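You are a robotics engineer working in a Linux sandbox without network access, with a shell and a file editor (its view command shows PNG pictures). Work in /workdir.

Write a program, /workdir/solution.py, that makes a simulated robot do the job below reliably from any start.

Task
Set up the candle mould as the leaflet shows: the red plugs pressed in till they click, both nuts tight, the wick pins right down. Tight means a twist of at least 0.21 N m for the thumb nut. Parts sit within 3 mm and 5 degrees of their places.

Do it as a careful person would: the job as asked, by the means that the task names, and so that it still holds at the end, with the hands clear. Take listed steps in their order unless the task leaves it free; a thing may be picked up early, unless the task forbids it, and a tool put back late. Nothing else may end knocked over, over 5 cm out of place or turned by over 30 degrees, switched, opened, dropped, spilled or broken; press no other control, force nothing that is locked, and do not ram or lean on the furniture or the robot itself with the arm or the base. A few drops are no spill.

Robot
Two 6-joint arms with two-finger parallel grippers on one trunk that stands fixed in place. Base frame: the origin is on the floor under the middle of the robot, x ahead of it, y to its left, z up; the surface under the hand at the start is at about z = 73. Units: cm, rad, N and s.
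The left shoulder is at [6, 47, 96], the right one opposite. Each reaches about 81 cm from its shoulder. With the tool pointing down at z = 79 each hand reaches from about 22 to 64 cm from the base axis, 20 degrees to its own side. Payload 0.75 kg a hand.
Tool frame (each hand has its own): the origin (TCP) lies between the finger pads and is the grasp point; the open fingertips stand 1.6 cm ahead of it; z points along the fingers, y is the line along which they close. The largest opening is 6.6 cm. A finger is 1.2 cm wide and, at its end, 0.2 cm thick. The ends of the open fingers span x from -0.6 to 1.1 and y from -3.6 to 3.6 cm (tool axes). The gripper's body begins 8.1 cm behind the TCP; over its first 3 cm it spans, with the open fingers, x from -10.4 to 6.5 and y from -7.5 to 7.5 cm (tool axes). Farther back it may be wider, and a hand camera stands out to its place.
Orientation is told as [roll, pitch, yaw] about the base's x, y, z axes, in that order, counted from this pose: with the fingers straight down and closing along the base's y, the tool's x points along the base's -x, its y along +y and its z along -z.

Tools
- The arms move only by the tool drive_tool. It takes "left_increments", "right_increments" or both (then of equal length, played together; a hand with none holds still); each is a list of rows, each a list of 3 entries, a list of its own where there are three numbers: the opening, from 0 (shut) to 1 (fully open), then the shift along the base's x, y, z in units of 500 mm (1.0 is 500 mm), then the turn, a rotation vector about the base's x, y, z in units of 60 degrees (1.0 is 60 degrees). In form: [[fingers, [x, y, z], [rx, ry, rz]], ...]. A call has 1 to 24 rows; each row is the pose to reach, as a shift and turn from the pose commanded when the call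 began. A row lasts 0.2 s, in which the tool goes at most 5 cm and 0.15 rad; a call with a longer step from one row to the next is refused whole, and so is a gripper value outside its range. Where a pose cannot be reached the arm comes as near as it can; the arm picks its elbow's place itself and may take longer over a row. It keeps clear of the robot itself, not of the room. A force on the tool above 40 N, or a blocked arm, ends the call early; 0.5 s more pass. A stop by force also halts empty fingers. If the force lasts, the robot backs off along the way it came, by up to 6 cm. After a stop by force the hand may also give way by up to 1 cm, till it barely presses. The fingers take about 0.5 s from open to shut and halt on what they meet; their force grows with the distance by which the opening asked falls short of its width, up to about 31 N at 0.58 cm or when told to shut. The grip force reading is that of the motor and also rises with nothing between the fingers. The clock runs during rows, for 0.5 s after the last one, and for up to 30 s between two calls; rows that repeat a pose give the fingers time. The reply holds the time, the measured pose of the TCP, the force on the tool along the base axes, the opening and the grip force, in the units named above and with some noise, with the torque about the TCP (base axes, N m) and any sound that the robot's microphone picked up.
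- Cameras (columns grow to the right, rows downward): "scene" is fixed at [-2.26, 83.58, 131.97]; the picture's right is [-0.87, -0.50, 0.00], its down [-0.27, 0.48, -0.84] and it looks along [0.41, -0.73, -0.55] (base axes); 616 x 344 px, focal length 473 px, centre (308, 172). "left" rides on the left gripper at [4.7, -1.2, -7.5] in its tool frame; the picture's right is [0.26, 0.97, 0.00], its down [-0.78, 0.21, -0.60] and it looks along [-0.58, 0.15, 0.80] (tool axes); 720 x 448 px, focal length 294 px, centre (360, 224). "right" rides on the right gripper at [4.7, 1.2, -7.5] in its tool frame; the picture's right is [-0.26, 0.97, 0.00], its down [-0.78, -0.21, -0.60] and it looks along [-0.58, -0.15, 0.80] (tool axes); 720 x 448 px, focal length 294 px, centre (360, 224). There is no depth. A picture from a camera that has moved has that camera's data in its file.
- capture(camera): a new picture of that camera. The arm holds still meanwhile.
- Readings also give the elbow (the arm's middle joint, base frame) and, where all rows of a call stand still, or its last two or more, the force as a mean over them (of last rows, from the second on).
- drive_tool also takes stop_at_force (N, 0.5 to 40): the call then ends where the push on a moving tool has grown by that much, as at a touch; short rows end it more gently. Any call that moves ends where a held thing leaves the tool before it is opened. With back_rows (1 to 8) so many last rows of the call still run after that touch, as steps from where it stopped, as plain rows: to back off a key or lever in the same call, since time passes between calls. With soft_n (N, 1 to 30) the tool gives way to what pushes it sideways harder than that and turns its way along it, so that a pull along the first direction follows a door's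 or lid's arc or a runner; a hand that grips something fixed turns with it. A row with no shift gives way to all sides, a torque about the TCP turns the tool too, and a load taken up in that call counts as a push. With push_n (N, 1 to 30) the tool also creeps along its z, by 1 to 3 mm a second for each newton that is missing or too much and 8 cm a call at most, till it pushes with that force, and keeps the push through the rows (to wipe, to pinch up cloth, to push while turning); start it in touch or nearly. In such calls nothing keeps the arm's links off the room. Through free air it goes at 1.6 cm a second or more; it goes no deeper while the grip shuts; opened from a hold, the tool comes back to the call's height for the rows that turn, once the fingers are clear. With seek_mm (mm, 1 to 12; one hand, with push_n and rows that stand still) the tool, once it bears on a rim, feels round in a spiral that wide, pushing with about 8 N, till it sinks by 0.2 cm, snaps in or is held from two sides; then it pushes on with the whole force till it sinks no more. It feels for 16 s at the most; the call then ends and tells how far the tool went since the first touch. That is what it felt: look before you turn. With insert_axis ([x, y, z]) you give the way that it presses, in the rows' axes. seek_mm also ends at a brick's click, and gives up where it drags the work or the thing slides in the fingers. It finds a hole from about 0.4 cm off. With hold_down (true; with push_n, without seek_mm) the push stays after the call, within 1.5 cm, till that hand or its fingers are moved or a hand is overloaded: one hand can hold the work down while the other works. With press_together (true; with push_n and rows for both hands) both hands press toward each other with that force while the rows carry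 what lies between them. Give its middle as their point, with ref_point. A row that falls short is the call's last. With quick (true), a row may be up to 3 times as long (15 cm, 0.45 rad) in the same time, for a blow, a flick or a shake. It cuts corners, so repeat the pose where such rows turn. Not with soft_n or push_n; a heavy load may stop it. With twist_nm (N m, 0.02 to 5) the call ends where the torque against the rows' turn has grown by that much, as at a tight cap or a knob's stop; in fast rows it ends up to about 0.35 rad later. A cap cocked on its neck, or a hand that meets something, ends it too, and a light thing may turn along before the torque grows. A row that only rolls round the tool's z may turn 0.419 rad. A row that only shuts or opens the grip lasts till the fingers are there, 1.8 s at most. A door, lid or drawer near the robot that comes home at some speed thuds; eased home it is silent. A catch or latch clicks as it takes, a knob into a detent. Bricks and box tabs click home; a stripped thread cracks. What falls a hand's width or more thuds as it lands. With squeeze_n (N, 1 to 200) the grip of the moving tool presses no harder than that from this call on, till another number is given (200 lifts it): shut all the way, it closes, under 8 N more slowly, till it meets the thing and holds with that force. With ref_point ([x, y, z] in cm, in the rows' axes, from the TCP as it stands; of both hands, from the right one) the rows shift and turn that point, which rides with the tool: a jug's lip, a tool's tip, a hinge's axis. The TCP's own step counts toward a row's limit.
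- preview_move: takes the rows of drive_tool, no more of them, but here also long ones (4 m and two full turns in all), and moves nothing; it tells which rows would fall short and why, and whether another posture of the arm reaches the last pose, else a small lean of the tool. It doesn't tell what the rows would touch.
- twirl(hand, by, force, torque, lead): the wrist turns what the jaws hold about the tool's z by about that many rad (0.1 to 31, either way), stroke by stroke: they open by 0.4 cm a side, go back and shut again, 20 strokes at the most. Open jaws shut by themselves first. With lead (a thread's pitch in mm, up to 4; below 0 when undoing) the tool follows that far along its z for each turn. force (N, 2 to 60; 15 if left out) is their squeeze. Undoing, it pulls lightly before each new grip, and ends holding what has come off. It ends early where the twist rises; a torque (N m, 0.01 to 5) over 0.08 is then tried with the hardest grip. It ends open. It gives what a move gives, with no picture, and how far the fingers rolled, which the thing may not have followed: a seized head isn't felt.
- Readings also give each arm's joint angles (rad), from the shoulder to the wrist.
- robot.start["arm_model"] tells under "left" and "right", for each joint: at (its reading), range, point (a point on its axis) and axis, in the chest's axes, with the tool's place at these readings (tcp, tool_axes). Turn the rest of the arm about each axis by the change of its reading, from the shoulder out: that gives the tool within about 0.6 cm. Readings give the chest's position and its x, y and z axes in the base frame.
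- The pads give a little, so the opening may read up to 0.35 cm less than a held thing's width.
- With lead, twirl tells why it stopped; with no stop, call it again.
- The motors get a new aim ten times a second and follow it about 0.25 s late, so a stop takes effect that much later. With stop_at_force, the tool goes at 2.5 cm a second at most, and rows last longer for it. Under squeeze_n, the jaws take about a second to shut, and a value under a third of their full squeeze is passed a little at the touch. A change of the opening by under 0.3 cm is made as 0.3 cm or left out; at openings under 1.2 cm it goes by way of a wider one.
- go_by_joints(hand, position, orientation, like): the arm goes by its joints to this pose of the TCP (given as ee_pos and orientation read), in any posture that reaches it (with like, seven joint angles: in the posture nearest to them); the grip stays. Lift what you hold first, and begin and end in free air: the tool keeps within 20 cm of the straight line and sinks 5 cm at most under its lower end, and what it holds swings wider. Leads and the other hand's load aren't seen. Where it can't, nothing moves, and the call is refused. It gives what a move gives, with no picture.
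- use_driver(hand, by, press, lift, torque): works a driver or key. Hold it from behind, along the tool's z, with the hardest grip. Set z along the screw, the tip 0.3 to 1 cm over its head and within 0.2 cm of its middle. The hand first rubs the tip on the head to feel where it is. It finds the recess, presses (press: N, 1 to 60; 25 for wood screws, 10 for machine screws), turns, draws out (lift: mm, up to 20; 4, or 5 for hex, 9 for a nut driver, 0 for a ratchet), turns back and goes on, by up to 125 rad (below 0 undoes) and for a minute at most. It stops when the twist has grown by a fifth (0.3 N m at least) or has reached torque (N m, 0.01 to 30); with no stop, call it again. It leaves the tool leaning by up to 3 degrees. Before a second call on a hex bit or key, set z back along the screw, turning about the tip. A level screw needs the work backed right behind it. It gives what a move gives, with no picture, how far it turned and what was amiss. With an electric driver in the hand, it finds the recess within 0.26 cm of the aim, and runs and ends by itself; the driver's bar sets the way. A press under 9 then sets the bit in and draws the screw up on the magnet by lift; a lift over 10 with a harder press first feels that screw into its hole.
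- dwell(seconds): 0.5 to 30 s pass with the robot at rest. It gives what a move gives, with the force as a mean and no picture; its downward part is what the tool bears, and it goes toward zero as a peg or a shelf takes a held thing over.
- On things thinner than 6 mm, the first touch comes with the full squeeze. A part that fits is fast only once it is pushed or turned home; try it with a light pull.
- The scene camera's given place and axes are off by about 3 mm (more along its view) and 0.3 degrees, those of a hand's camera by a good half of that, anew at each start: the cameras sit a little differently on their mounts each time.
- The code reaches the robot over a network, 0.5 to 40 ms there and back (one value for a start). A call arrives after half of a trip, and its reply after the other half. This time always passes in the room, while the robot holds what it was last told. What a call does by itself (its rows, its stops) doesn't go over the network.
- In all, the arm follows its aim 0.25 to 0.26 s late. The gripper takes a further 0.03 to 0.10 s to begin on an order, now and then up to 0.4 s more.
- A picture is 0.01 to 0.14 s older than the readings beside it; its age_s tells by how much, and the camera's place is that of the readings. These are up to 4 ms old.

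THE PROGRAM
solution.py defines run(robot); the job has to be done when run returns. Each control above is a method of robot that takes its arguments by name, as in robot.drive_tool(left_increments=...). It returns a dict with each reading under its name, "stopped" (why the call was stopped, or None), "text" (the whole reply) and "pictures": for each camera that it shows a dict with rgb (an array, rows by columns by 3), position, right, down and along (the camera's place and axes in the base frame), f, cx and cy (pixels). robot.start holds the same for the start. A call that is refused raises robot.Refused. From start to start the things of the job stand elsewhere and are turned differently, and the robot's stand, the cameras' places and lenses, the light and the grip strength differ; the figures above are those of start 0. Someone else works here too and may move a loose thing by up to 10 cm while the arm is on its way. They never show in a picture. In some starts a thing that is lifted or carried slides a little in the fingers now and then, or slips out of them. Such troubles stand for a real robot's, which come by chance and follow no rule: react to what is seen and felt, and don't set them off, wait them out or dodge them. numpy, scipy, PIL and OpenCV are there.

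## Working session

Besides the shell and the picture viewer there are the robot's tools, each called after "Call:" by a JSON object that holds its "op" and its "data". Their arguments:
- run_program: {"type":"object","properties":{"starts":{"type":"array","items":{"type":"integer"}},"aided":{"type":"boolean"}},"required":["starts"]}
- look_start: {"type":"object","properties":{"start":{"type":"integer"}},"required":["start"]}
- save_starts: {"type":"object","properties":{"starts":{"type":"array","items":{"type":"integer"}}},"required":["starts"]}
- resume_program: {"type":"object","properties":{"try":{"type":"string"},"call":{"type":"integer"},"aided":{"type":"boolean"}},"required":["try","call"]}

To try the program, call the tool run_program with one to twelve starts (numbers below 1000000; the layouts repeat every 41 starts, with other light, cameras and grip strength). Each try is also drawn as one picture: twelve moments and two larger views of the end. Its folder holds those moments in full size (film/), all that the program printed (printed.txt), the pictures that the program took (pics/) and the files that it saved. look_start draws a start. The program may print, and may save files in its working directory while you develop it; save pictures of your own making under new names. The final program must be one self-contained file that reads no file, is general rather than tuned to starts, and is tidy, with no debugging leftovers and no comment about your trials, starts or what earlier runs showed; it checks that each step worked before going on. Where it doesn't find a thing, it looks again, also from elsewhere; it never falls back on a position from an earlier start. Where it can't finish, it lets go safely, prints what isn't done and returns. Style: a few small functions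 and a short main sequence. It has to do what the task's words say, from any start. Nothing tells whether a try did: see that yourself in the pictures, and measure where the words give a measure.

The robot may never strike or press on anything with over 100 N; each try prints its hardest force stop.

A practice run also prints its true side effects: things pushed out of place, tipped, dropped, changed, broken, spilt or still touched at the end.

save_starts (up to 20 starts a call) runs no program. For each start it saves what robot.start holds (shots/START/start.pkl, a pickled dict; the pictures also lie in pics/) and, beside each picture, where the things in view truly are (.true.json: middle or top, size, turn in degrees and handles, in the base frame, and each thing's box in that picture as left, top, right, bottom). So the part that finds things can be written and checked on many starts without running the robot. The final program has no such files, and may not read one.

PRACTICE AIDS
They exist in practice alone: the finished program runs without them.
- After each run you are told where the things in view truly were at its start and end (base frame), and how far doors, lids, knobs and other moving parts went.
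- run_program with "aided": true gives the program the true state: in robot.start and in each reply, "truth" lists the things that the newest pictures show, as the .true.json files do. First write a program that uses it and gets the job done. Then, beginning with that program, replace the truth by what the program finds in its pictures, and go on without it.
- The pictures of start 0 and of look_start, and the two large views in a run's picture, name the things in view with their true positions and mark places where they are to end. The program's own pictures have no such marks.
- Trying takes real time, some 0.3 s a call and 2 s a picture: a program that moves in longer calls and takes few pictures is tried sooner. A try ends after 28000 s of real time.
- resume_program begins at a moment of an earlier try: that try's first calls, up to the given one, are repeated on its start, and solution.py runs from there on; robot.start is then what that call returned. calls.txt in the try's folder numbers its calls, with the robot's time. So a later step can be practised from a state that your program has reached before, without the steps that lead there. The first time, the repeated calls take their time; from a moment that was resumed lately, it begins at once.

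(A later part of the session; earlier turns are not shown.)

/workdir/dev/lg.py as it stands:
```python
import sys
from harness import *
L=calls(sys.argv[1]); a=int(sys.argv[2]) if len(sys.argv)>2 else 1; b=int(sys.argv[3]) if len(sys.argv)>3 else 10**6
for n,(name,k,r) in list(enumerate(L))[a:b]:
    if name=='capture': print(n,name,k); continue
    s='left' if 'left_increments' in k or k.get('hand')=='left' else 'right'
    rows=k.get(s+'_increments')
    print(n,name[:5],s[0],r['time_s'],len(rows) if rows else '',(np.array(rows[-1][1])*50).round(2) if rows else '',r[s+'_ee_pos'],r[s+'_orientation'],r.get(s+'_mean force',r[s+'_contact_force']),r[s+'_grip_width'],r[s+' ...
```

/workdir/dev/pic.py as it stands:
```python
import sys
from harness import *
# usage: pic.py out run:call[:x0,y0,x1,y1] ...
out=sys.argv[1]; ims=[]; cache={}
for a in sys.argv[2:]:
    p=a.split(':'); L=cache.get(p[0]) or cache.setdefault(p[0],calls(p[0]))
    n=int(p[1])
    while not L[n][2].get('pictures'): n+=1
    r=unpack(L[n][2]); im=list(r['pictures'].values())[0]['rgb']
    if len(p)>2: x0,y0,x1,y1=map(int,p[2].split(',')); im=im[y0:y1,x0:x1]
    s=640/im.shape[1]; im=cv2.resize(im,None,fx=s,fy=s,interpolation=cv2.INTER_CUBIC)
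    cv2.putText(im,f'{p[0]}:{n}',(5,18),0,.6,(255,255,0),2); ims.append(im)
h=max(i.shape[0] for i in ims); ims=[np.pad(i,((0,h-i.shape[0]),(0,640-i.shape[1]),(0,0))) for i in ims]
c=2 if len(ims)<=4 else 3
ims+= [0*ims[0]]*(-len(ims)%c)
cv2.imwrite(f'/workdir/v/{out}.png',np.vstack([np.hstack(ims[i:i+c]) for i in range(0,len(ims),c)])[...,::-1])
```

View /workdir/runs/026_start74/film.png

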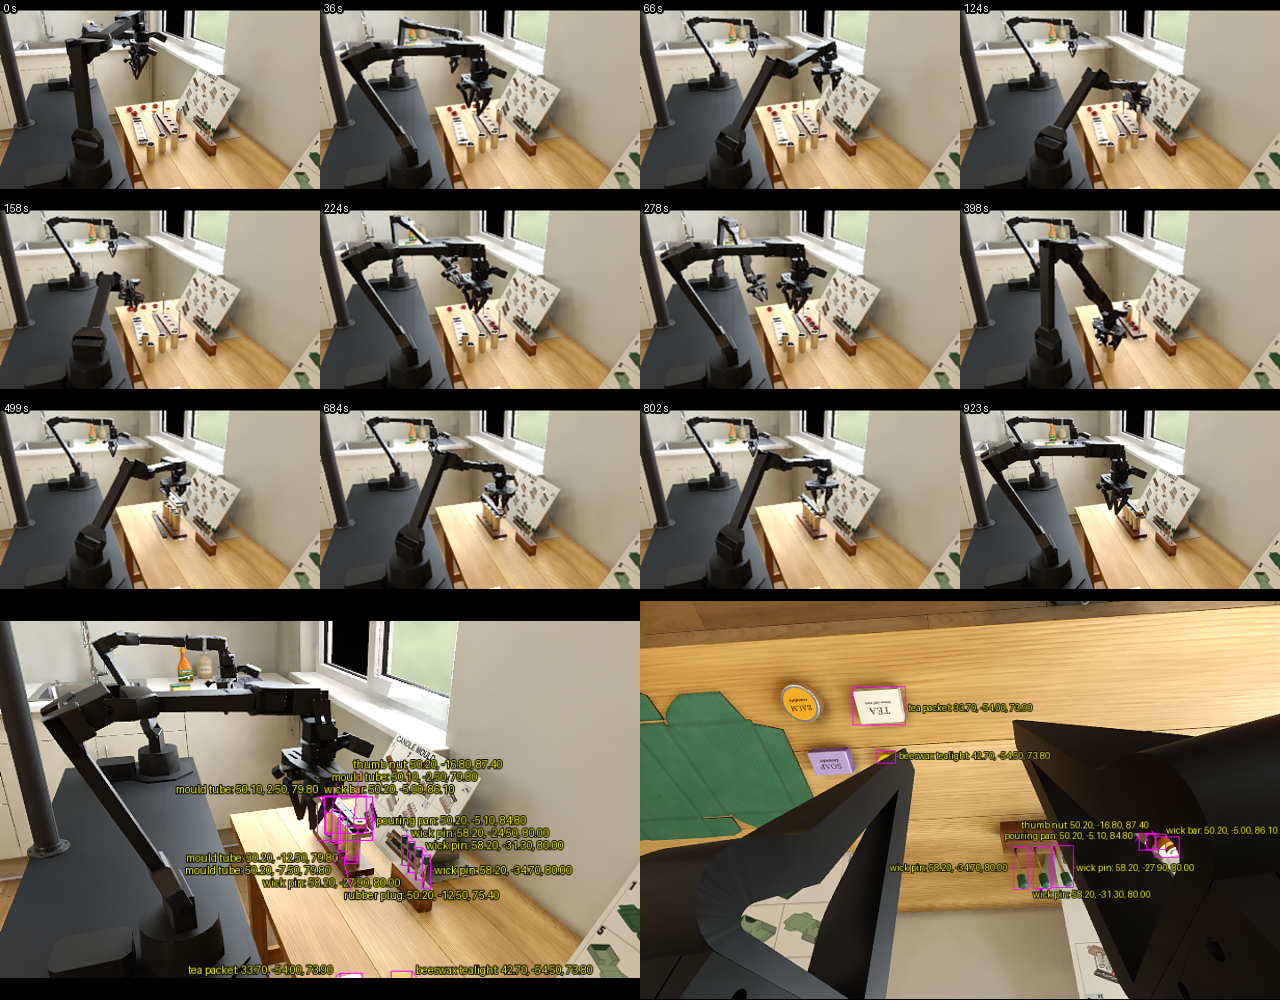

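```bash
cd /workdir/dev; python3 lg.py 026_start74 309 420 | grep capture | awk '{printf "%s ",$1}'; echo; python3 lg.py 026_start59 255 300 | grep capture | awk '{printf "%s ",$1}'; python3 pic.py a 026_start74:328:270,110,470,260 026_start74:349:270,110,470,260 026_start74:357:270,110,470,260 026_start74:364:270,110,470,260 026_start74:397:270,110,470,260 026_start74:317:270,110,470,260
```

```text
309 313 320 326 330 341 343 345 347 350 352 354 356 362 367 376 381 397 399 401 407 416 418 
261 263 265 267 278 280 282 286 288 290 292 294 296 298 
```

View /workdir/v/a.png

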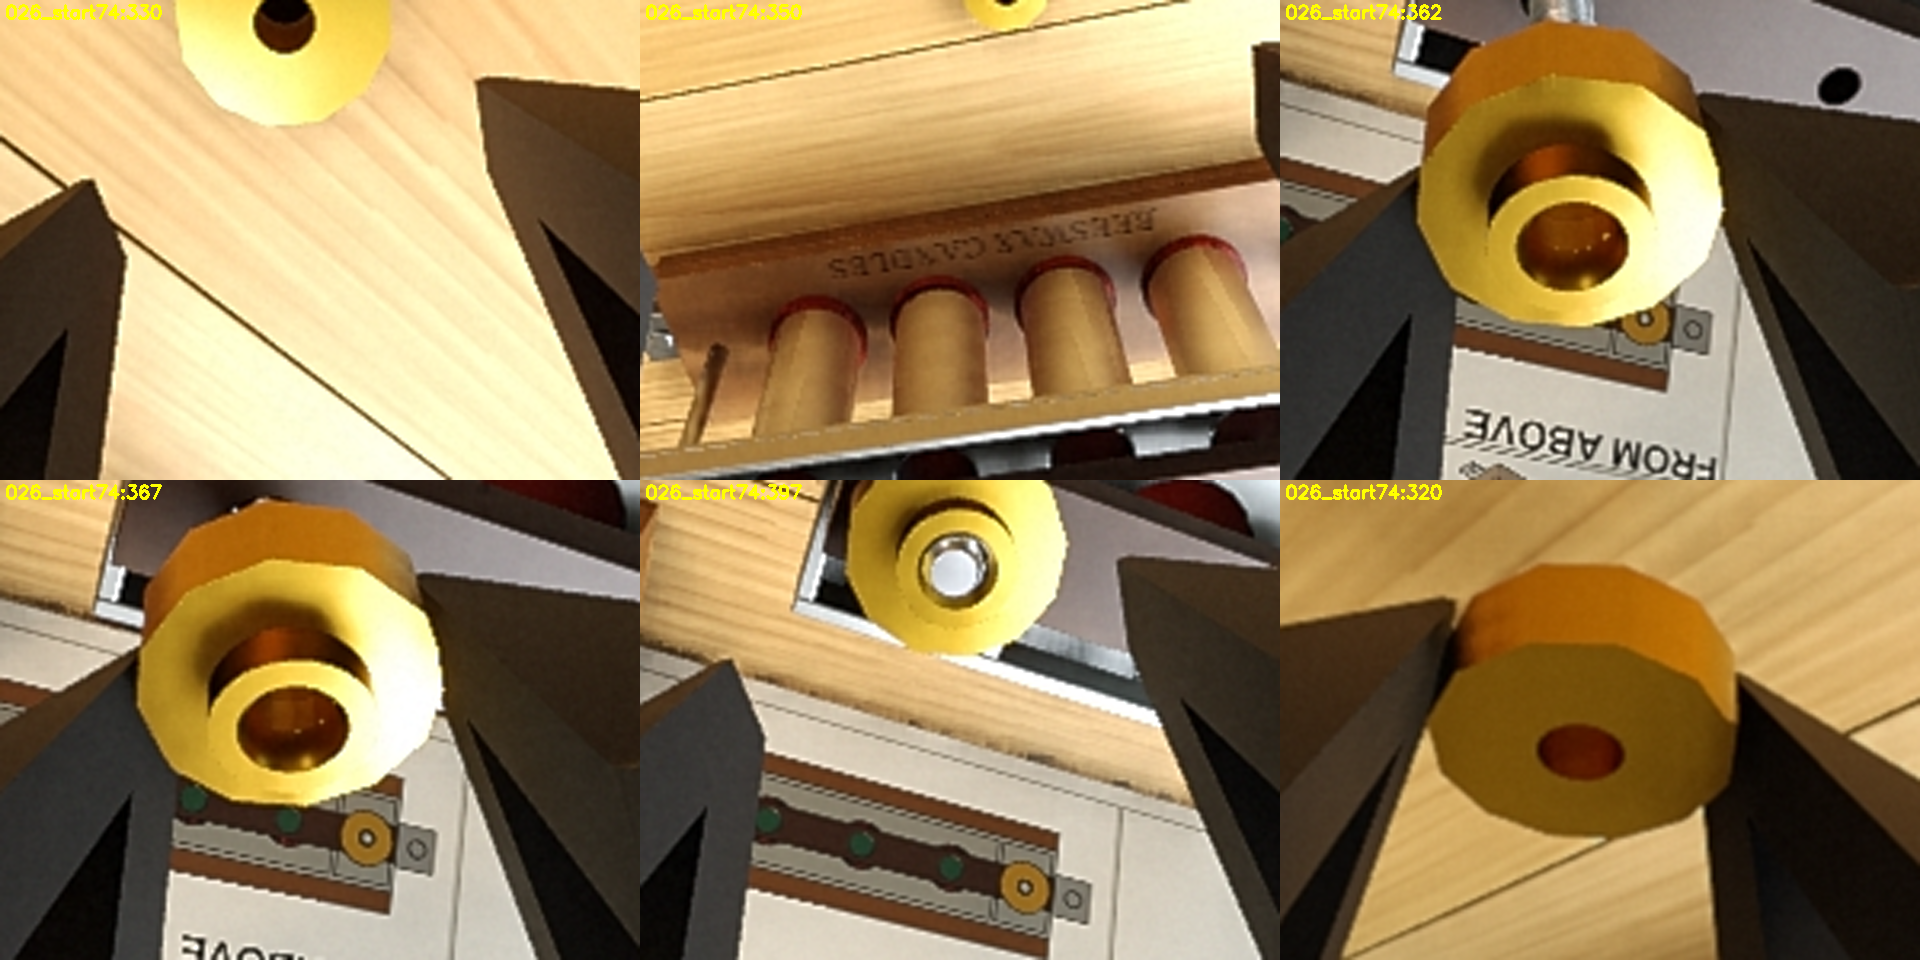

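```bash
cd /workdir; wc -l src/*.py; cat dev/mk.sh; cat src/a_geo.py
```

```text
  251 src/a_geo.py
  158 src/b_see.py
  306 src/c_arm.py
  309 src/d_bench.py
  205 src/e_plan.py
  465 src/f_job.py
 1694 total
#!/bin/bash
cd /workdir/src && cat [a-z]_*.py > ../dev/core.py
"""Sets up the candle mould: plugs, tubes, pan, bar, nuts and pins, in the leaflet's order.

Lengths are in cm, angles in rad, and poses are 4 x 4 matrices. The work frame has its origin
on the table under the middle of the mould's base, y along the base and z up. Each arm
calibrates itself from what its camera sees of the base, and all parts are found and measured
by fitting their outlines to the pictures.
"""
from contextlib import suppress
from dataclasses import dataclass
from itertools import product, takewhile

import cv2
import numpy as np
from numpy.linalg import inv, norm
from scipy.ndimage import gaussian_filter1d, maximum_filter
from scipy.spatial import ConvexHull
from scipy.spatial.transform import Rotation

DEG = np.pi / 180
UP = np.array([0.0, 0.0, 1.0])
TABLE_HEIGHT = 73.0
RANDOM = np.random.default_rng(0)


class Trouble(Exception):
    """A step could not be done."""


# ---------------------------------------------------------------- poses

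def pose(shift=(0, 0, 0), turn=(0, 0, 0)):
    T = np.eye(4)
    T[:3, :3] = cv2.Rodrigues(np.array(turn, float))[0]
    T[:3, 3] = shift
    return T


def about(axis, angle):
    return pose(turn=np.eye(3)[axis] * angle)


def nudge(x):
    return pose(x[:3], x[3:])


def swing(T):
    """The rotation vector of a pose."""
    return Rotation.from_matrix(T[:3, :3]).as_rotvec()


def offset(T):
    """The shift and the rotation vector of a pose: the inverse of nudge."""
    return np.r_[T[:3, 3], swing(T)]


def apply(T, points):
    return np.asarray(points) @ T[:3, :3].T + T[:3, 3]


def heading(T):
    return np.arctan2(T[1, 0], T[0, 0])


def bearing(T, point):
    """The heading from a pose's origin toward a point."""
    return np.arctan2(point[1] - T[1, 3], point[0] - T[0, 3])


def flat(x, y, z=0.0, yaw=0.0):
    return pose((x, y, z), UP * yaw)


def spread(*sigmas):
    return np.diag(np.square(np.concatenate([np.ravel(s) for s in sigmas])))


def carried(doubt, T):
    """A doubt about a pose, given in the axes of T, in the axes that T is given in."""
    R, lever = T[:3, :3], np.cross(np.eye(3), T[:3, 3])
    A = np.block([[R, lever @ R], [0 * R, R]])
    return A @ doubt @ A.T


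DOWN = np.diag([-1.0, 1.0, -1.0, 1.0])


def pointing(yaw, tilt):
    """The tool's attitude with the fingers leaning from straight down toward the heading yaw."""
    return about(2, yaw) @ about(1, -tilt) @ DOWN


# ---------------------------------------------------------------- shapes

ANY, DARK, BRIGHT = (0, 0, 0), (0.6, 0.6, 0.5), (-0.6, -0.6, -0.5)
RED, GREEN = (-0.4, 0.9, 0.3), (0.9, 0.1, 0.3)


def box(x, y, z):
    return np.array([(a, b, c) for a in x for b in y for c in z], float)


def drum(radius, z, y=0.0):
    a = np.arange(10) * np.pi / 5
    return np.array([(radius * np.cos(t), y + radius * np.sin(t), h) for t in a for h in z])


def faces(corners):
    """The planes that bound a convex solid, repeated to a fixed number."""
    planes = ConvexHull(corners).equations
    _, first = np.unique(planes.round(4), axis=0, return_index=True)
    return np.resize(planes[first], (16, 4))


def edge(points, along, outward, tone):
    """Rows of an outline: a point, its tangent, its outward direction and the tone inside."""
    return np.hstack(np.broadcast_arrays(points, along, outward, np.array(tone, float)))


def ring(radius, z, count, tone=ANY, y=0.0):
    a = (np.arange(count) + 0.5) * 2 * np.pi / count
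    out = np.stack([np.cos(a), np.sin(a), 0 * a], 1)
    return edge(out * radius + (0, y, z), np.cross(UP, out), out, tone)


def line(a, b, count, outward, tone=ANY):
    a, b = np.array(a, float), np.array(b, float)
    steps = (np.arange(count)[:, None] + 0.5) / count
    return edge(a + steps * (b - a), (b - a) / norm(b - a), outward, tone)


def oblong(x, y, z, count, tone=ANY):
    sides = [line((s * x, -y, z), (s * x, y, z), count, (s, 0, 0), tone) for s in (-1, 1)]
    ends = [line((-x, s * y, z), (x, s * y, z), 6, (0, s, 0), tone) for s in (-1, 1)]
    return np.vstack(sides + ends)


class Shape:
    """Convex solids, the sharp edges on them, and upright rods (y, radius, foot, top, tone)."""

    def __init__(self, solids, edges, rods=()):
        self.solids = solids
        self.faces = np.array([faces(s) for s in solids])
        self.edges = np.vstack(edges)
        self.rods = rods

    def outline(self, eye):
        rows = [self.edges]
        for y, radius, foot, top, tone in self.rods:
            toward = np.arctan2(eye[1] - y, eye[0])
            half = np.arccos(min(1.0, radius / np.hypot(eye[0], eye[1] - y)))
            for a in (toward - half, toward + half):
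                out = np.array([np.cos(a), np.sin(a), 0])
                at = out * radius + (0, y, 0)
                rows.append(line(at + UP * foot, at + UP * top, 3 + int(top - foot), out, tone))
        return np.vstack(rows)

    def placed(self, T):
        return self.faces @ inv(T)


HOLES = (-7.5, -2.5, 2.5, 7.5)
POSTS = (-11.8, 11.8)
POST_TOP, BLOCK_TOP = 15.2, 5.5

BASE = Shape(
    [box((-3.75, 3.75), (-13.5, 13.5), (0, 2))] + [drum(0.4, (2, POST_TOP), y) for y in POSTS],
    [oblong(3.75, 13.5, 2, 24)] + [ring(1.25, 2, 14, DARK, y) for y in HOLES],
    [(y, 0.4, 2.3, POST_TOP - 0.2, ANY) for y in POSTS])
PLUG = Shape(
    [drum(1.2, (0, 0.8)), drum(2, (0.8, 1.43)), drum(1.45, (1.43, 2.35))],
    [ring(2, 1.43, 32), ring(2, 0.8, 32), ring(1.27, 2.35, 20)])
TUBE = Shape([drum(1.75, (0, 8.5))], [ring(1.53, 8.5, 32, DARK), ring(1.75, 8.5, 32), ring(1.75, 0, 24)],
             [(0, 1.75, 0.3, 8.2, ANY)])
PAN = Shape(
    [box((-2.6, 2.6), (-13.5, 13.5), (0, 0.33))]
    + [box((s * 2.45, s * 2.6), (-13.5, 13.5), (0, 1.4)) for s in (-1, 1)]
    + [box((-2.6, 2.6), (y - 0.08, y + 0.08), (0, 1.4)) for y in (-13.42, -10.4, 10.4, 13.42)],
    [oblong(2.6, 13.5, 1.4, 24)] + [ring(1.35, 0.33, 14, ANY, y) for y in HOLES]
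    + [ring(0.5, 0.33, 10, ANY, y) for y in POSTS])
BAR = Shape(
    [box((-1, 1), (-13.5, 13.5), (0, 1.2))],
    [oblong(1, 13.5, z, 24) for z in (0, 1.2)] + [ring(0.27, 1.2, 6, DARK, y) for y in HOLES]
    + [ring(0.48, 1.2, 10, ANY, y) for y in POSTS])
NUT = Shape([drum(1.5, (0, 1.5))], [ring(1.5, 1.5, 32), ring(1.5, 0, 24), ring(0.38, 1.5, 12, DARK)],
            [(0, 1.5, 0.2, 1.3, ANY)])
PIN = Shape([drum(0.2, (0, 11.13)), drum(0.7, (11.13, 13))], [ring(0.6, 12.9, 12, GREEN), ring(0.7, 11.13, 12, GREEN)],
            [(0, 0.7, 11.3, 12.7, GREEN), (0, 0.2, 0.2, 10.9, ANY)])
BLOCK = Shape([box((-1.68, 1.68), (-6.9, 6.9), (0, BLOCK_TOP))],
              [oblong(1.68, 6.9, BLOCK_TOP, 12), oblong(1.68, 6.9, 0, 12, DARK)])
STAND = faces(box((-30, 18.2), (-100, 100), (0, 83)))[None]     # the robot's own, in its base frame
BOARD = np.array([(0, -21, 0.64), (0, 21, 0.64), (14.9, 21, 26.6), (14.9, -21, 26.6)])
LEAFLET = Shape([np.vstack([BOARD, box((0, 19), (-21, 21), (0,))])],
                [line(a, b, 24, a + b - 2 * BOARD.mean(0)) for a, b in zip(BOARD, np.roll(BOARD, 1, 0))])

TIP = np.array([0.5, 0.0, 1.52])
FINGER = [np.vstack([box((-0.03, 1.02), (-0.06, 0.3), (1.52,)), box((-2.3, 1.8), (0.4, 2.4), (-4.5,))]),
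          np.vstack([box((-2.3, 3.2), (0.4, 3.9), (-4.6, -6)), box((-2.7, 2.7), (0.4, 3.9), (-8.1,))])]
BODY = [box((-2.7, 3.0), (-7.5, 7.5), (-8.1, -11.5)), box((-3.5, 3.5), (-3.5, 3.5), (-11, -22)),
        box((-10.4, 0), (-2.3, 2.3), (-9.5, -14.5))]
FINGER_FACES = np.array([faces(corners) for corners in FINGER])
BODY_FACES = np.array([faces(corners) for corners in BODY])


def finger_poses(width):
    return [np.diag([1, s, 1, 1]) @ pose((0, width / 2, 0)) for s in (-1, 1)]


def hand_faces(width):
    return np.vstack([BODY_FACES] + [FINGER_FACES @ inv(T) for T in finger_poses(width)])


def fingertips(width):
    """The outline of the fingertips as the hand's own camera sees it."""
    edges = []
    for s, T in zip((-1, 1), finger_poses(width)):
        far, near, back, outer, heel = apply(T, [(-0.02, -0.06, 1.51), (1, -0.06, 1.5), (-0.73, 0.13, -0.5),
                                                 (0.91, 0.31, 1.5), (1.3, 1.05, -0.35)])
        edges += [line(far, near, 8, (0, -s, 1), DARK), line(far, back, 8, (-1, -s, 0), DARK),
                  line(outer, heel, 8, (1, s, 1), DARK)]
    return Shape(BODY, edges)


def skin(solids, spacing):
    """Points all over the surfaces of these solids."""
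    points = []
    for corners in solids:
        for a, b, c in corners[ConvexHull(corners).simplices]:
            n = int(max(norm(a - b), norm(b - c), norm(c - a)) / spacing * 1.5) + 1
            points += [a + (i * (b - a) + j * (c - a)) / n for i in range(n + 1) for j in range(n + 1 - i)]
    points = np.vstack([*solids, points])
    return points[np.unique(np.rint(points / spacing), axis=0, return_index=True)[1]]


def distances(points, solids):
    """For each solid, how far the nearest of the points stays outside it."""
    centre = (points.min(0) + points.max(0)) / 2
    gaps = (solids @ np.r_[centre, 1]).max(1) - norm(points - centre, axis=1).max()
    near = solids[gaps < 3].astype(np.float32)
    gaps[gaps < 3] = (near[..., :3] @ points.T.astype(np.float32) + near[..., 3:]).max(1).min(1)
    return gaps


def hidden(points, eye, solids, margin):
    """Which points lie behind or within one of the solids, grown by the margin."""
    at = solids[..., :3] @ points.T + solids[..., 3:] - margin
    rate = solids[..., :3] @ (eye - points).T
    with np.errstate(divide="ignore", invalid="ignore"):
        crossing = -at / rate
    enter = np.where(rate < 0, crossing, 0).max(1)
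    leave = np.where(rate >= 0, crossing, 1).min(1)
    return (np.maximum(enter, 0) < np.minimum(leave, 1)).any(0)
```

```bash
cd /workdir; cat src/b_see.py
```

```text
# ---------------------------------------------------------------- seeing

class View:
    """A picture, the pose of its camera, the solids of the hand that stand in its way, and the arm's joint angles."""

    def __init__(self, picture, camera, screens, joints=None):
        self.rgb = picture["rgb"]
        self.image = cv2.GaussianBlur(self.rgb.astype(np.float32) / 255, (0, 0), 0.7)
        self.focal = picture["f"]
        self.centre = np.array([picture["cx"], picture["cy"]]) - 0.5
        self.camera = camera
        self.screens = screens
        self.joints = joints

    def project(self, points):
        local = apply(inv(self.camera), points)
        return local[..., :2] / np.maximum(local[..., 2:], 1e-3) * self.focal + self.centre

    def sample(self, pixels):
        return cv2.remap(self.image, pixels.astype(np.float32), None, cv2.INTER_LINEAR,
                         borderMode=cv2.BORDER_REPLICATE)

    def shows(self, points, solids=()):
        """Which points are within the picture and clear of the robot and of these solids."""
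        pixels = self.project(points)
        seen = ((pixels > 4) & (pixels < np.array(self.rgb.shape[1::-1]) - 5)).all(1)
        screens = np.vstack([self.screens @ inv(self.camera), *solids])
        seen[seen] = ~hidden(points[seen], self.camera[:3, 3], screens, 0.1)
        return seen


def probe(view, shape, T, solids, reach):
    """For each visible point of an outline: how its image moves across the edge with the pose,
    and how strong an edge the picture has at each half pixel within reach of it."""
    eye = apply(inv(T), view.camera[:3, 3])
    rows = shape.outline(eye)
    rows = rows[~hidden(rows[:, :3], eye, shape.faces, -0.03)]
    rows = rows[view.shows(apply(T, rows[:, :3]), solids)]
    steps = np.arange(-2 * reach - 1, 2 * reach + 2) / 2
    if not len(rows):
        return np.zeros((0, 6)), np.zeros((0, len(steps) - 2))
    points, along, outward, tone = np.split(rows, 4, axis=1)
    pixels = view.project(apply(T, points))
    moves = np.stack([view.project(apply(T, points + 1e-4 * e)) - pixels for e in np.eye(3)], 2) / 1e-4
    tangent = np.einsum("nij,nj->ni", moves, along)
    tangent /= norm(tangent, axis=1, keepdims=True) + 1e-9
    normal = tangent[:, ::-1] * (1, -1)
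    slope = np.einsum("ni,nij->nj", normal, moves)
    sign = np.sign((slope * outward).sum(1, keepdims=True))
    normal, slope = normal * sign, slope * sign
    across = pixels[:, None] + normal[:, None] * steps[:, None]
    colours = sum(view.sample(across + s * tangent[:, None]) for s in (-1, 0, 1)) / 3
    change = colours[:, 2:] - colours[:, :-2]
    strength = np.where(tone.any(1, keepdims=True), np.einsum("nkc,nc->nk", change, tone), norm(change, axis=2))
    return np.hstack([slope, np.cross(points, slope)]), np.maximum(strength, 0)


def probe_all(views, *rest):
    return [np.vstack(block) for block in zip(*(probe(view, *rest) for view in views))]


def nearest_edges(strength, reach):
    """The distance in pixels to the likeliest edge of each profile, and how far to trust it."""
    left, mid, right = strength[:, :-2], strength[:, 1:-1], strength[:, 2:]
    steps = (np.arange(mid.shape[1]) - mid.shape[1] // 2) / 2
    peaks = mid * ((mid >= right) & (mid > left))
    best = np.argmax(np.sqrt(peaks) * np.exp(-0.7 * (steps / reach) ** 2), 1)
    a, b, c, peak = (v[np.arange(len(best)), best] for v in (left, mid, right, peaks))
    return steps[best] + 0.25 * np.clip((a - c) / (a - 2 * b + c - 1e-9), -2, 2), np.minimum(peak / 0.035, 1) ** 2


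def search(views, shape, T, doubt, solids):
    """Narrows a wide doubt about a pose by trying random poses against the pictures' edges."""
    x, scatter = np.zeros(6), doubt
    for _ in range(6):
        slopes, _ = probe_all(views, shape, T @ nudge(x), solids, 1)
        width = np.sqrt(((slopes @ scatter) * slopes).sum(1).mean()) if len(slopes) else 0
        if width < 1.2:
            break
        reach = int(min(3 * width + 2, 60))
        slopes, strength = probe_all(views, shape, T @ nudge(x), solids, reach)
        strength = gaussian_filter1d(strength / (strength + 0.04), width / 3, axis=1)
        tries = RANDOM.multivariate_normal(np.zeros(6), scatter, 2500, check_valid="ignore")
        tries[0] = 0
        cells = np.clip(np.rint(2 * (tries @ slopes.T + reach)), 0, 4 * reach).astype(int)
        score = strength[np.arange(len(slopes)), cells].mean(1)
        score -= 0.002 * (((x + tries) @ inv(doubt)) * (x + tries)).sum(1)
        elite = tries[np.argsort(-score)[:40]]
        x = x + elite[0]
        scatter = 0.7 * (elite - elite[0]).T @ (elite - elite[0]) / len(elite)
    return x


@dataclass
class Fit:
    pose: np.ndarray
    match: float            # the share of the visible outline that lies on edges of the pictures
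    count: int              # how many points of the outline are visible
    weight: np.ndarray      # what the pictures alone tell about the pose: normal matrix ...
    pull: np.ndarray        # ... and right-hand side


def fit(views, shape, T, doubt, solids=()):
    """The pose near T (doubt: its covariance, in its own axes) at which the outline fits the views."""
    x = search(views, shape, T, doubt, solids)
    for reach in (4, 3, 2, 2):
        slopes, strength = probe_all(views, shape, T @ nudge(x), solids, reach)
        gaps, trust = nearest_edges(strength, reach)
        step = np.zeros(6)
        for _ in range(4):
            weights = trust / (1 + ((gaps - slopes @ step) / (0.3 * reach)) ** 2)
            weight, pull = slopes.T @ (slopes * weights[:, None]), slopes.T @ (weights * gaps)
            step = np.linalg.solve(weight + inv(doubt), pull - inv(doubt) @ x)
        x = x + step
    match = (np.sqrt(trust) * (abs(gaps - slopes @ step) < 1)).sum() / max(len(gaps), 1)
    return Fit(T @ nudge(x), match, len(gaps), weight, pull - weight @ step)


CELL = 0.15


def edge_map(views, corner, size, z):
    """The edges of the views laid onto the plane at height z, as doubled directions, and averaged."""
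    x, y = np.meshgrid(*(corner[k] + CELL * np.arange(int(size[k] / CELL)) for k in (0, 1)), indexing="ij")
    points = np.stack([x, y, np.full_like(x, z)], -1)
    total, cover = np.zeros(x.shape + (2,), np.float32), np.full(x.shape, 0.5, np.float32)
    for view in views:
        rough = points[::6, ::6]
        seen = view.shows(rough.reshape(-1, 3)).reshape(rough.shape[:2]).astype(np.uint8)
        if not seen.any():
            continue
        seen = cv2.resize(cv2.erode(seen, None), None, fx=6, fy=6, interpolation=cv2.INTER_NEAREST)
        seen = seen[:len(x), :x.shape[1]]
        image = view.sample(view.project(points))
        gx, gy = cv2.Sobel(image, -1, 0, 1), cv2.Sobel(image, -1, 1, 0)
        doubled = np.dstack([(gx * gx - gy * gy).sum(2), 2 * (gx * gy).sum(2)])
        total += doubled * (seen / (np.hypot(*doubled.transpose(2, 0, 1)) + 0.15))[..., None]
        cover += seen
    return total / cover[..., None]


def candidates(views, shape, z, corner, size, yaws, count, blur=1.0):
    """Scores and poses at which the shape's edges near height z best match the views, best first."""
    edges = cv2.GaussianBlur(edge_map(views, corner, size, z), (0, 0), blur)
    rows = shape.edges[abs(shape.edges[:, 2] - z) < 1.15]
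    half = int(norm(rows[:, :2], axis=1).max() / CELL) + 2
    scores = []
    for yaw in yaws:
        cells = np.rint(apply(about(2, yaw), rows[:, :3])[:, :2] / CELL).astype(int) + half
        angle = 2 * (np.arctan2(rows[:, 7], rows[:, 6]) + yaw)
        stencil = np.zeros((2, 2 * half + 1, 2 * half + 1), np.float32)
        np.add.at(stencil, (slice(None), *cells.T), [np.cos(angle), np.sin(angle)])
        scores.append(sum(cv2.filter2D(edges[..., k], -1, stencil[k], borderType=cv2.BORDER_CONSTANT) for k in (0, 1)))
    best, turn = np.max(scores, 0) / len(rows), np.argmax(scores, 0)
    peaks = sorted(zip(*np.nonzero((best == maximum_filter(best, 15)) & (best > 0.02))), key=lambda p: -best[p])
    return [(best[p], flat(*(corner + CELL * np.array(p)), 0, yaws[turn[p]])) for p in peaks[:count]]
```

```bash
cd /workdir; cat src/c_arm.py
```

```text
# ---------------------------------------------------------------- arms

UPPER_ARM = np.array([5.955, 0.0, 30.0])
FOREARM, HAND = 30.0, 19.98
LIMITS = np.array([(-3, 3), (-1.75, 1.2), (0.36, 3), (-3, 3), (0.18, 2.16), (-3, 3)])
RESERVE = np.array([0.1, 0.07, 0.2, 0.1, 0.08, 0.1])       # what a plan leaves of them


def links(q):
    """The poses of the elbow, the wrist and the tool, from the shoulder."""
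    elbow = about(2, q[0]) @ about(1, q[1]) @ pose(UPPER_ARM, (0, q[2], 0))
    wrist = elbow @ pose(UP * FOREARM, UP * q[3]) @ about(1, q[4])
    return elbow, wrist, wrist @ pose(UP * HAND, UP * q[5])


def joints_for(tool):
    """The joint angles for a tool pose given from the shoulder; the elbow straightens if it is too far."""
    wrist = tool[:3, 3] - HAND * tool[:3, 2]
    upper, kink = norm(UPPER_ARM), np.arctan2(UPPER_ARM[0], UPPER_ARM[2])
    bend = np.arccos(np.clip((wrist @ wrist - upper ** 2 - FOREARM ** 2) / (2 * upper * FOREARM), -1, 1))
    waist = np.arctan2(wrist[1], wrist[0])
    lean = np.arctan2(np.hypot(*wrist[:2]), wrist[2]) - np.arctan2(FOREARM * np.sin(bend), upper + FOREARM * np.cos(bend))
    M = (about(2, waist) @ about(1, lean + bend)).T @ tool
    return np.array([waist, lean - kink, bend + kink, np.arctan2(M[1, 2], M[0, 2]),
                     np.arccos(np.clip(M[2, 2], -1, 1)), np.arctan2(M[2, 1], -M[2, 0])])


FINGER_SKIN = np.vstack([skin(FINGER[:1], 0.55), skin(FINGER[1:], 0.9)])
BODY_SKIN = skin(BODY + [box((2, 6.5), (-2.1, 2.1), (-7.3, -9.5))], 1.3)
FOREARM_BOX = box((-3, 3), (-3, 3), (-3, FOREARM + 3))
FOREARM_FACES, FOREARM_SKIN = faces(FOREARM_BOX)[None], skin([FOREARM_BOX], 3)
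FULL_WIDTH = 6.6
BACK = pose((0, 0, -5))
HAND_SKIN = np.vstack([BODY_SKIN[::3]] + [apply(T, FINGER_SKIN[::3]) for T in finger_poses(FULL_WIDTH)])
STIFFNESS = np.array([90, 210, 280, 50, 85, 35])    # N m / rad
SLACK = np.array([0.010, 0.0, 0.012, 0.008, 0.010, 0.008])     # a joint's move that surely breaks its friction


def allowed(q, reserve=0):
    """Whether the joints are within their limits and the hand is clear of the robot's stand."""
    if (q < LIMITS[:, 0] + reserve * RESERVE).any() or (q > LIMITS[:, 1] - reserve * RESERVE).any():
        return False
    x, _, z = apply(links(q)[2], HAND_SKIN).T - 0.5 * reserve
    return not ((x < 12) & (z < -13)).any()


def jacobian(q, point):
    """How a point of the tool moves, and how the tool turns, with each joint."""
    here = links(q)[2] @ pose(point)
    moved = [links(q + 1e-5 * e)[2] @ pose(point) for e in np.eye(6)]
    return np.transpose([np.r_[(T - here)[:3, 3], swing(T @ inv(here))] for T in moved]) / 1e-5


def lag(q, way):
    """How far each joint stays behind its aim when it comes from this side: by weight and by friction."""
    lever = jacobian(q, (0, 0, -10))[2]
    weight = lever * (0, 0.5, 0.3, 1.1, 0.5, 0) + (0, 4.2, 0, 0, 0, 0)
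    friction = np.array([4.5, 0.24 * abs(lever[1]), 7, 2, 2.5, 4])
    return (weight + friction * way) / 1000


def read_pose(reply, side):
    roll, pitch, yaw = reply[side + "_orientation"]
    return pose(reply[side + "_ee_pos"], UP * yaw) @ about(1, pitch) @ about(0, roll) @ DOWN


def camera_pose(picture):
    u, _, vt = np.linalg.svd(np.transpose([picture["right"], picture["down"], picture["along"]]))
    T = pose(picture["position"])
    T[:3, :3] = u @ vt
    return T


class Geometry:
    """Where an arm's tool truly is, in the work frame, for the joint angles that it reads.

    The unknown errors are the joints' zeros, the pose of the shoulder and that of the tool."""
    PRIOR = spread([2.2 * DEG] * 6, [4, 4, 0.6], [0.3 * DEG, 0.3 * DEG, 5 * DEG], [0.3] * 3, [0.3 * DEG] * 3)
    JITTER = spread([0.03] * 3, [0.07 * DEG] * 3)

    def __init__(self, shoulder):
        self.shoulder = shoulder
        self.errors = np.zeros(18)
        self.doubt = self.PRIOR
        self.sightings = []

    def root(self):
        return self.shoulder @ nudge(self.errors[6:12])

    def tool(self, q, errors=None):
        e = self.errors if errors is None else errors
        return self.shoulder @ nudge(e[6:12]) @ links(q + e[:6])[2] @ nudge(e[12:])

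    def joints(self, tool, reserve=0):
        """The readings that put the tool there, or None where the arm doesn't reach."""
        q = joints_for(inv(self.root()) @ tool @ inv(nudge(self.errors[12:]))) - self.errors[:6]
        return q if allowed(q, reserve) else None

    def sensitivity(self, q):
        """How the errors move the tool, as shifts and turns about the work frame's origin."""
        back = inv(self.tool(q))
        return np.transpose([offset(self.tool(q, self.errors + 1e-3 * e) @ back) / 1e-3 for e in np.eye(18)])

    def learn(self, q, seen, found):
        """Takes in a fit of the base, by which the tool stood at the pose seen for these readings."""
        damp = inv(np.eye(6) + found.weight @ self.JITTER)
        self.sightings.append((q, seen, self.sensitivity(q), damp @ found.weight, damp @ found.pull))
        self.solve()

    def solve(self):
        for _ in range(3):
            normal, rest = inv(self.PRIOR), -inv(self.PRIOR) @ self.errors
            for q, seen, slopes, weight, pull in self.sightings:
                miss = offset(self.tool(q) @ inv(seen))
                trust = 1 / (1 + miss @ weight @ miss / 40)
                normal = normal + trust * slopes.T @ weight @ slopes
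                rest = rest - trust * slopes.T @ (weight @ miss + pull)
            self.doubt = inv(normal)
            self.errors = self.errors + self.doubt @ rest


class Stopped(Trouble):
    """The robot ended a move early."""


class Arm:
    """One arm with its camera. Its joints are soft and stick, so each is aimed past where it is to go."""

    def __init__(self, robot, side):
        start = robot.start
        self.robot, self.side = robot, side
        self.mount = pose(np.round(np.add(start["chest position"], start["arm_model"][side]["point"][1]), 1))
        self.sign = np.sign(self.mount[1, 3])
        self.rest = joints_for(pose((23, -4 * self.sign, 8)) @ pointing(-0.2 * self.sign, 0))
        self.geometry = Geometry(pose(-UP * TABLE_HEIGHT) @ self.mount)
        self.lens = inv(read_pose(start, side)) @ camera_pose(start["pictures"][side])
        self.way = np.zeros(6)          # the side from which each joint came last
        self.trim = np.zeros(6)         # what its aim needs here beyond the usual lag
        self.opening = FULL_WIDTH
        self.held, self.hold, self.grip = None, None, None
        self.heard = ""
        self.read(start)
        self.goal, self.aim = self.q, self.q + lag(self.q, 0)

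    def read(self, reply):
        self.reply = reply
        self.q = joints_for(inv(self.mount) @ read_pose(reply, self.side))
        self.width = reply[self.side + "_grip_width"]
        self.heard += reply.get("text", "").partition("heard:")[2].split("\n")[0]

    def tool(self):
        return self.geometry.tool(self.q)

    def restart(self):
        """Gives the arm an absolute aim where it stands, so that all later shifts count from a known pose."""
        T = self.mount @ links(self.q + lag(self.q, 0))[2]
        M = T @ DOWN
        angles = np.round([np.arctan2(M[2, 1], M[2, 2]), -np.arcsin(M[2, 0]), heading(M)], 3).tolist()
        told = {self.side + "_ee_pos": T[:3, 3].round(2).tolist(), self.side + "_orientation": angles}
        try:
            self.read(self.robot.go_by_joints(hand=self.side, position=told[self.side + "_ee_pos"], orientation=angles,
                                              like=self.reply[self.side + "_joint angles"]))
            self.goal, self.aim = self.q, joints_for(inv(self.mount) @ read_pose(told, self.side))
        except self.robot.Refused:
            self.goal = self.aim = self.q

    def send(self, aims, **options):
        """Plays these joint aims, one a row."""
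        rows = [self.aim]
        for aim in aims:
            step = offset(inv(links(rows[-1])[2]) @ links(aim)[2])
            count = int(max(norm(step[:3]) / 4.5, norm(step[3:]) / 0.14)) + 1
            rows += list(np.linspace(rows[-1], aim, count + 1)[1:])
        for first in range(1, len(rows), 22):
            start, increments = links(self.aim)[2], []
            for self.aim in rows[first:first + 22]:
                T = links(self.aim)[2]
                increments.append([self.opening / FULL_WIDTH, ((T - start)[:3, 3] / 50).tolist(),
                                   (swing(T @ inv(start)) / (60 * DEG)).tolist()])
            self.read(self.robot.drive_tool(**{self.side + "_increments": increments}, **options))
            if self.reply["stopped"] or "out of reach" in self.reply["text"]:
                print("    STOP", [l for l in self.reply["text"].split("\n") if not l.startswith(("left_", "right_", "time", "chest"))])  #D
                why = self.reply["stopped"] or f"out of the {self.side} arm's reach"
                self.restart()
                raise Stopped(why)

    def follow(self, path, pace=3.5, **options):
        """Goes through these joint angles at up to pace cm a row, easing in and out."""
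        path = np.array([self.goal, *path])
        steps = np.diff(path, axis=0)
        marks = np.r_[0, np.cumsum(np.maximum(norm(steps[:, :3], axis=1) * 45, norm(steps[:, 3:], axis=1) * 28) + 1e-6)]
        count = int(marks[-1] / pace) + 2
        speeds = np.minimum(np.minimum(np.arange(count) + 1, count - np.arange(count) - 0.3), 2)
        aims = []
        for mark in marks[-1] * np.cumsum(speeds) / speeds.sum():
            leg = steps[min(np.searchsorted(marks, mark), len(steps)) - 1]
            self.way = np.where(abs(leg) > 0.001, np.sign(leg), self.way * 0.5)
            self.goal = np.array([np.interp(mark, marks, joint) for joint in path.T])
            aims.append(self.goal + lag(self.goal, self.way) + self.trim)
        self.send(aims + aims[-1:], **options)

    def glide(self, *poses, pace=1.5, **options):
        """Takes the tool along straight lines through these poses."""
        legs = [self.line(a, b) for a, b in zip([self.geometry.tool(self.goal), *poses], poses)]
        if None in legs:
            raise Trouble(f"out of the {self.side} arm's reach")
        self.follow(sum(legs, []), pace, **options)

    def settle(self, T, points, tolerance):
        """Comes down onto a pose, and again with a better aim, till these points of the tool are in place."""
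        self.glide(pose(UP * 0.7) @ T)
        above, goal = self.goal, self.geometry.joints(T)
        if goal is None:
            raise Trouble(f"out of the {self.side} arm's reach")
        run_up = goal + np.where(above < goal, -1, 1) * np.maximum(abs(above - goal), SLACK)
        log = []  #D
        for attempt in range(1, 10):
            self.follow([run_up, goal], 0.3)
            miss = norm((apply(self.tool(), points) - apply(T, points)) * (1, 1, 0.5), axis=1).max()
            log.append(round(float(miss) * 10, 1))  #D
            if miss < tolerance * (0.9 + 0.1 * attempt) or attempt == 9:
                break
            self.trim += (self.goal - self.q) / (attempt + 0.4)
        print("       settle", log)  #D

    def press(self, point, force):
        """Stays where it was sent, but bears down at a point of the tool with this force."""
        load = -force * jacobian(self.goal, point)[2] / 100 / STIFFNESS
        aim = self.goal + lag(self.goal, self.way) + self.trim + load
        self.send(list(np.linspace(self.aim, aim, 3 + int(force / 5))[1:]) + [aim])

    def open(self, width):
        self.opening = min(width, FULL_WIDTH)
        self.send([self.aim])

    def close(self, force):
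        self.opening = 0
        self.send([self.aim], squeeze_n=force)

    def grips(self, hold):
        """Whether the shut fingers have something between them that is wide enough for this hold."""
        return self.opening == 0 and self.width > hold.grip.span - 1.7

    def look(self):
        picture = self.robot.capture(camera=self.side)["pictures"][self.side]
        return View(picture, self.tool() @ self.lens, hand_faces(self.width) @ self.lens, self.q)

    def solids(self):
        """The hand and the forearm where they stand."""
        forearm = self.geometry.root() @ links(self.q + self.geometry.errors[:6])[0]
        return np.vstack([hand_faces(self.width) @ inv(self.tool()), FOREARM_FACES @ inv(forearm)])

    def gaps(self, q, solids, width=None, load=True):
        """How far the arm at these angles, with what it holds, stays from each solid."""
        tool = self.geometry.tool(q)
        forearm = self.geometry.root() @ links(q + self.geometry.errors[:6])[0]
        fingers = np.vstack([apply(tool @ T, FINGER_SKIN) for T in finger_poses(self.width if width is None else width)])
        gaps = [distances(fingers, solids), distances(apply(tool, BODY_SKIN), solids) - 0.3,
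                distances(apply(forearm, FOREARM_SKIN), solids) - 2]
        if self.held and load:
            gaps.append(distances(apply(tool @ self.grip, self.held.kind.skin), solids))
        return np.min(gaps, 0)

    def line(self, start, end):
        """Joint angles that take the tool straight from one pose to another, or None."""
        move = offset(inv(start) @ end)
        count = int(max(norm(move[:3]) / 1.5, norm(move[3:]) / 0.08)) + 1
        path = [self.geometry.joints(start @ nudge(move * k / count)) for k in range(1, count + 1)]
        return None if any(q is None for q in path) else path

    def raised(self, T, height):
        """The tool's pose lifted to this height, and drawn toward the shoulder as far as that needs."""
        back = (self.geometry.root() - T)[:3, 3] * (1, 1, 0)
        vias = (pose(UP * max(0, height - T[2, 3]) + back * share) @ T for share in np.arange(0, 0.4, 0.03))
        return next((via for via in vias if self.geometry.joints(via, 0.7) is not None), T)

    def climb(self, q, height, solids):
        """A clear way from these joint angles up to a height, or None. The shoulder lifts what a line can't reach."""
        T, floor = self.geometry.tool(q), min(self.gaps(q, solids).min() - 0.25, 0.8)
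        if height <= T[2, 3]:
            return [q]
        for first in (T, T @ BACK):
            path = self.line(T, first)
            if path:
                path += self.line(first, self.raised(first, height)) or []
                while self.geometry.tool(path[-1])[2, 3] < height - 1 and allowed(path[-1]):
                    path.append(path[-1] - (0, 0.04, 0, 0, 0, 0))
                if all(self.gaps(each, solids).min() > floor for each in path):
                    return path
        return None

    def route(self, goal, solids, lowest):
        """The lowest way to these joint angles that keeps well clear: up, across and down. Or None."""
        best, best_gap = None, 0.3
        for height in np.arange(lowest, 40, 4):
            up, down = self.climb(self.q, height, solids), self.climb(goal, height, solids)
            if up and down:
                level = np.linspace(up[-1], down[-1], int(norm(down[-1] - up[-1]) / 0.04) + 2)
                gap = min(self.gaps(q, solids).min() if allowed(q) else 0 for q in level)
                if gap > best_gap:
                    best, best_gap = up + down[::-1] + [goal], gap
                if gap > 1.6:
                    break
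        return best
```

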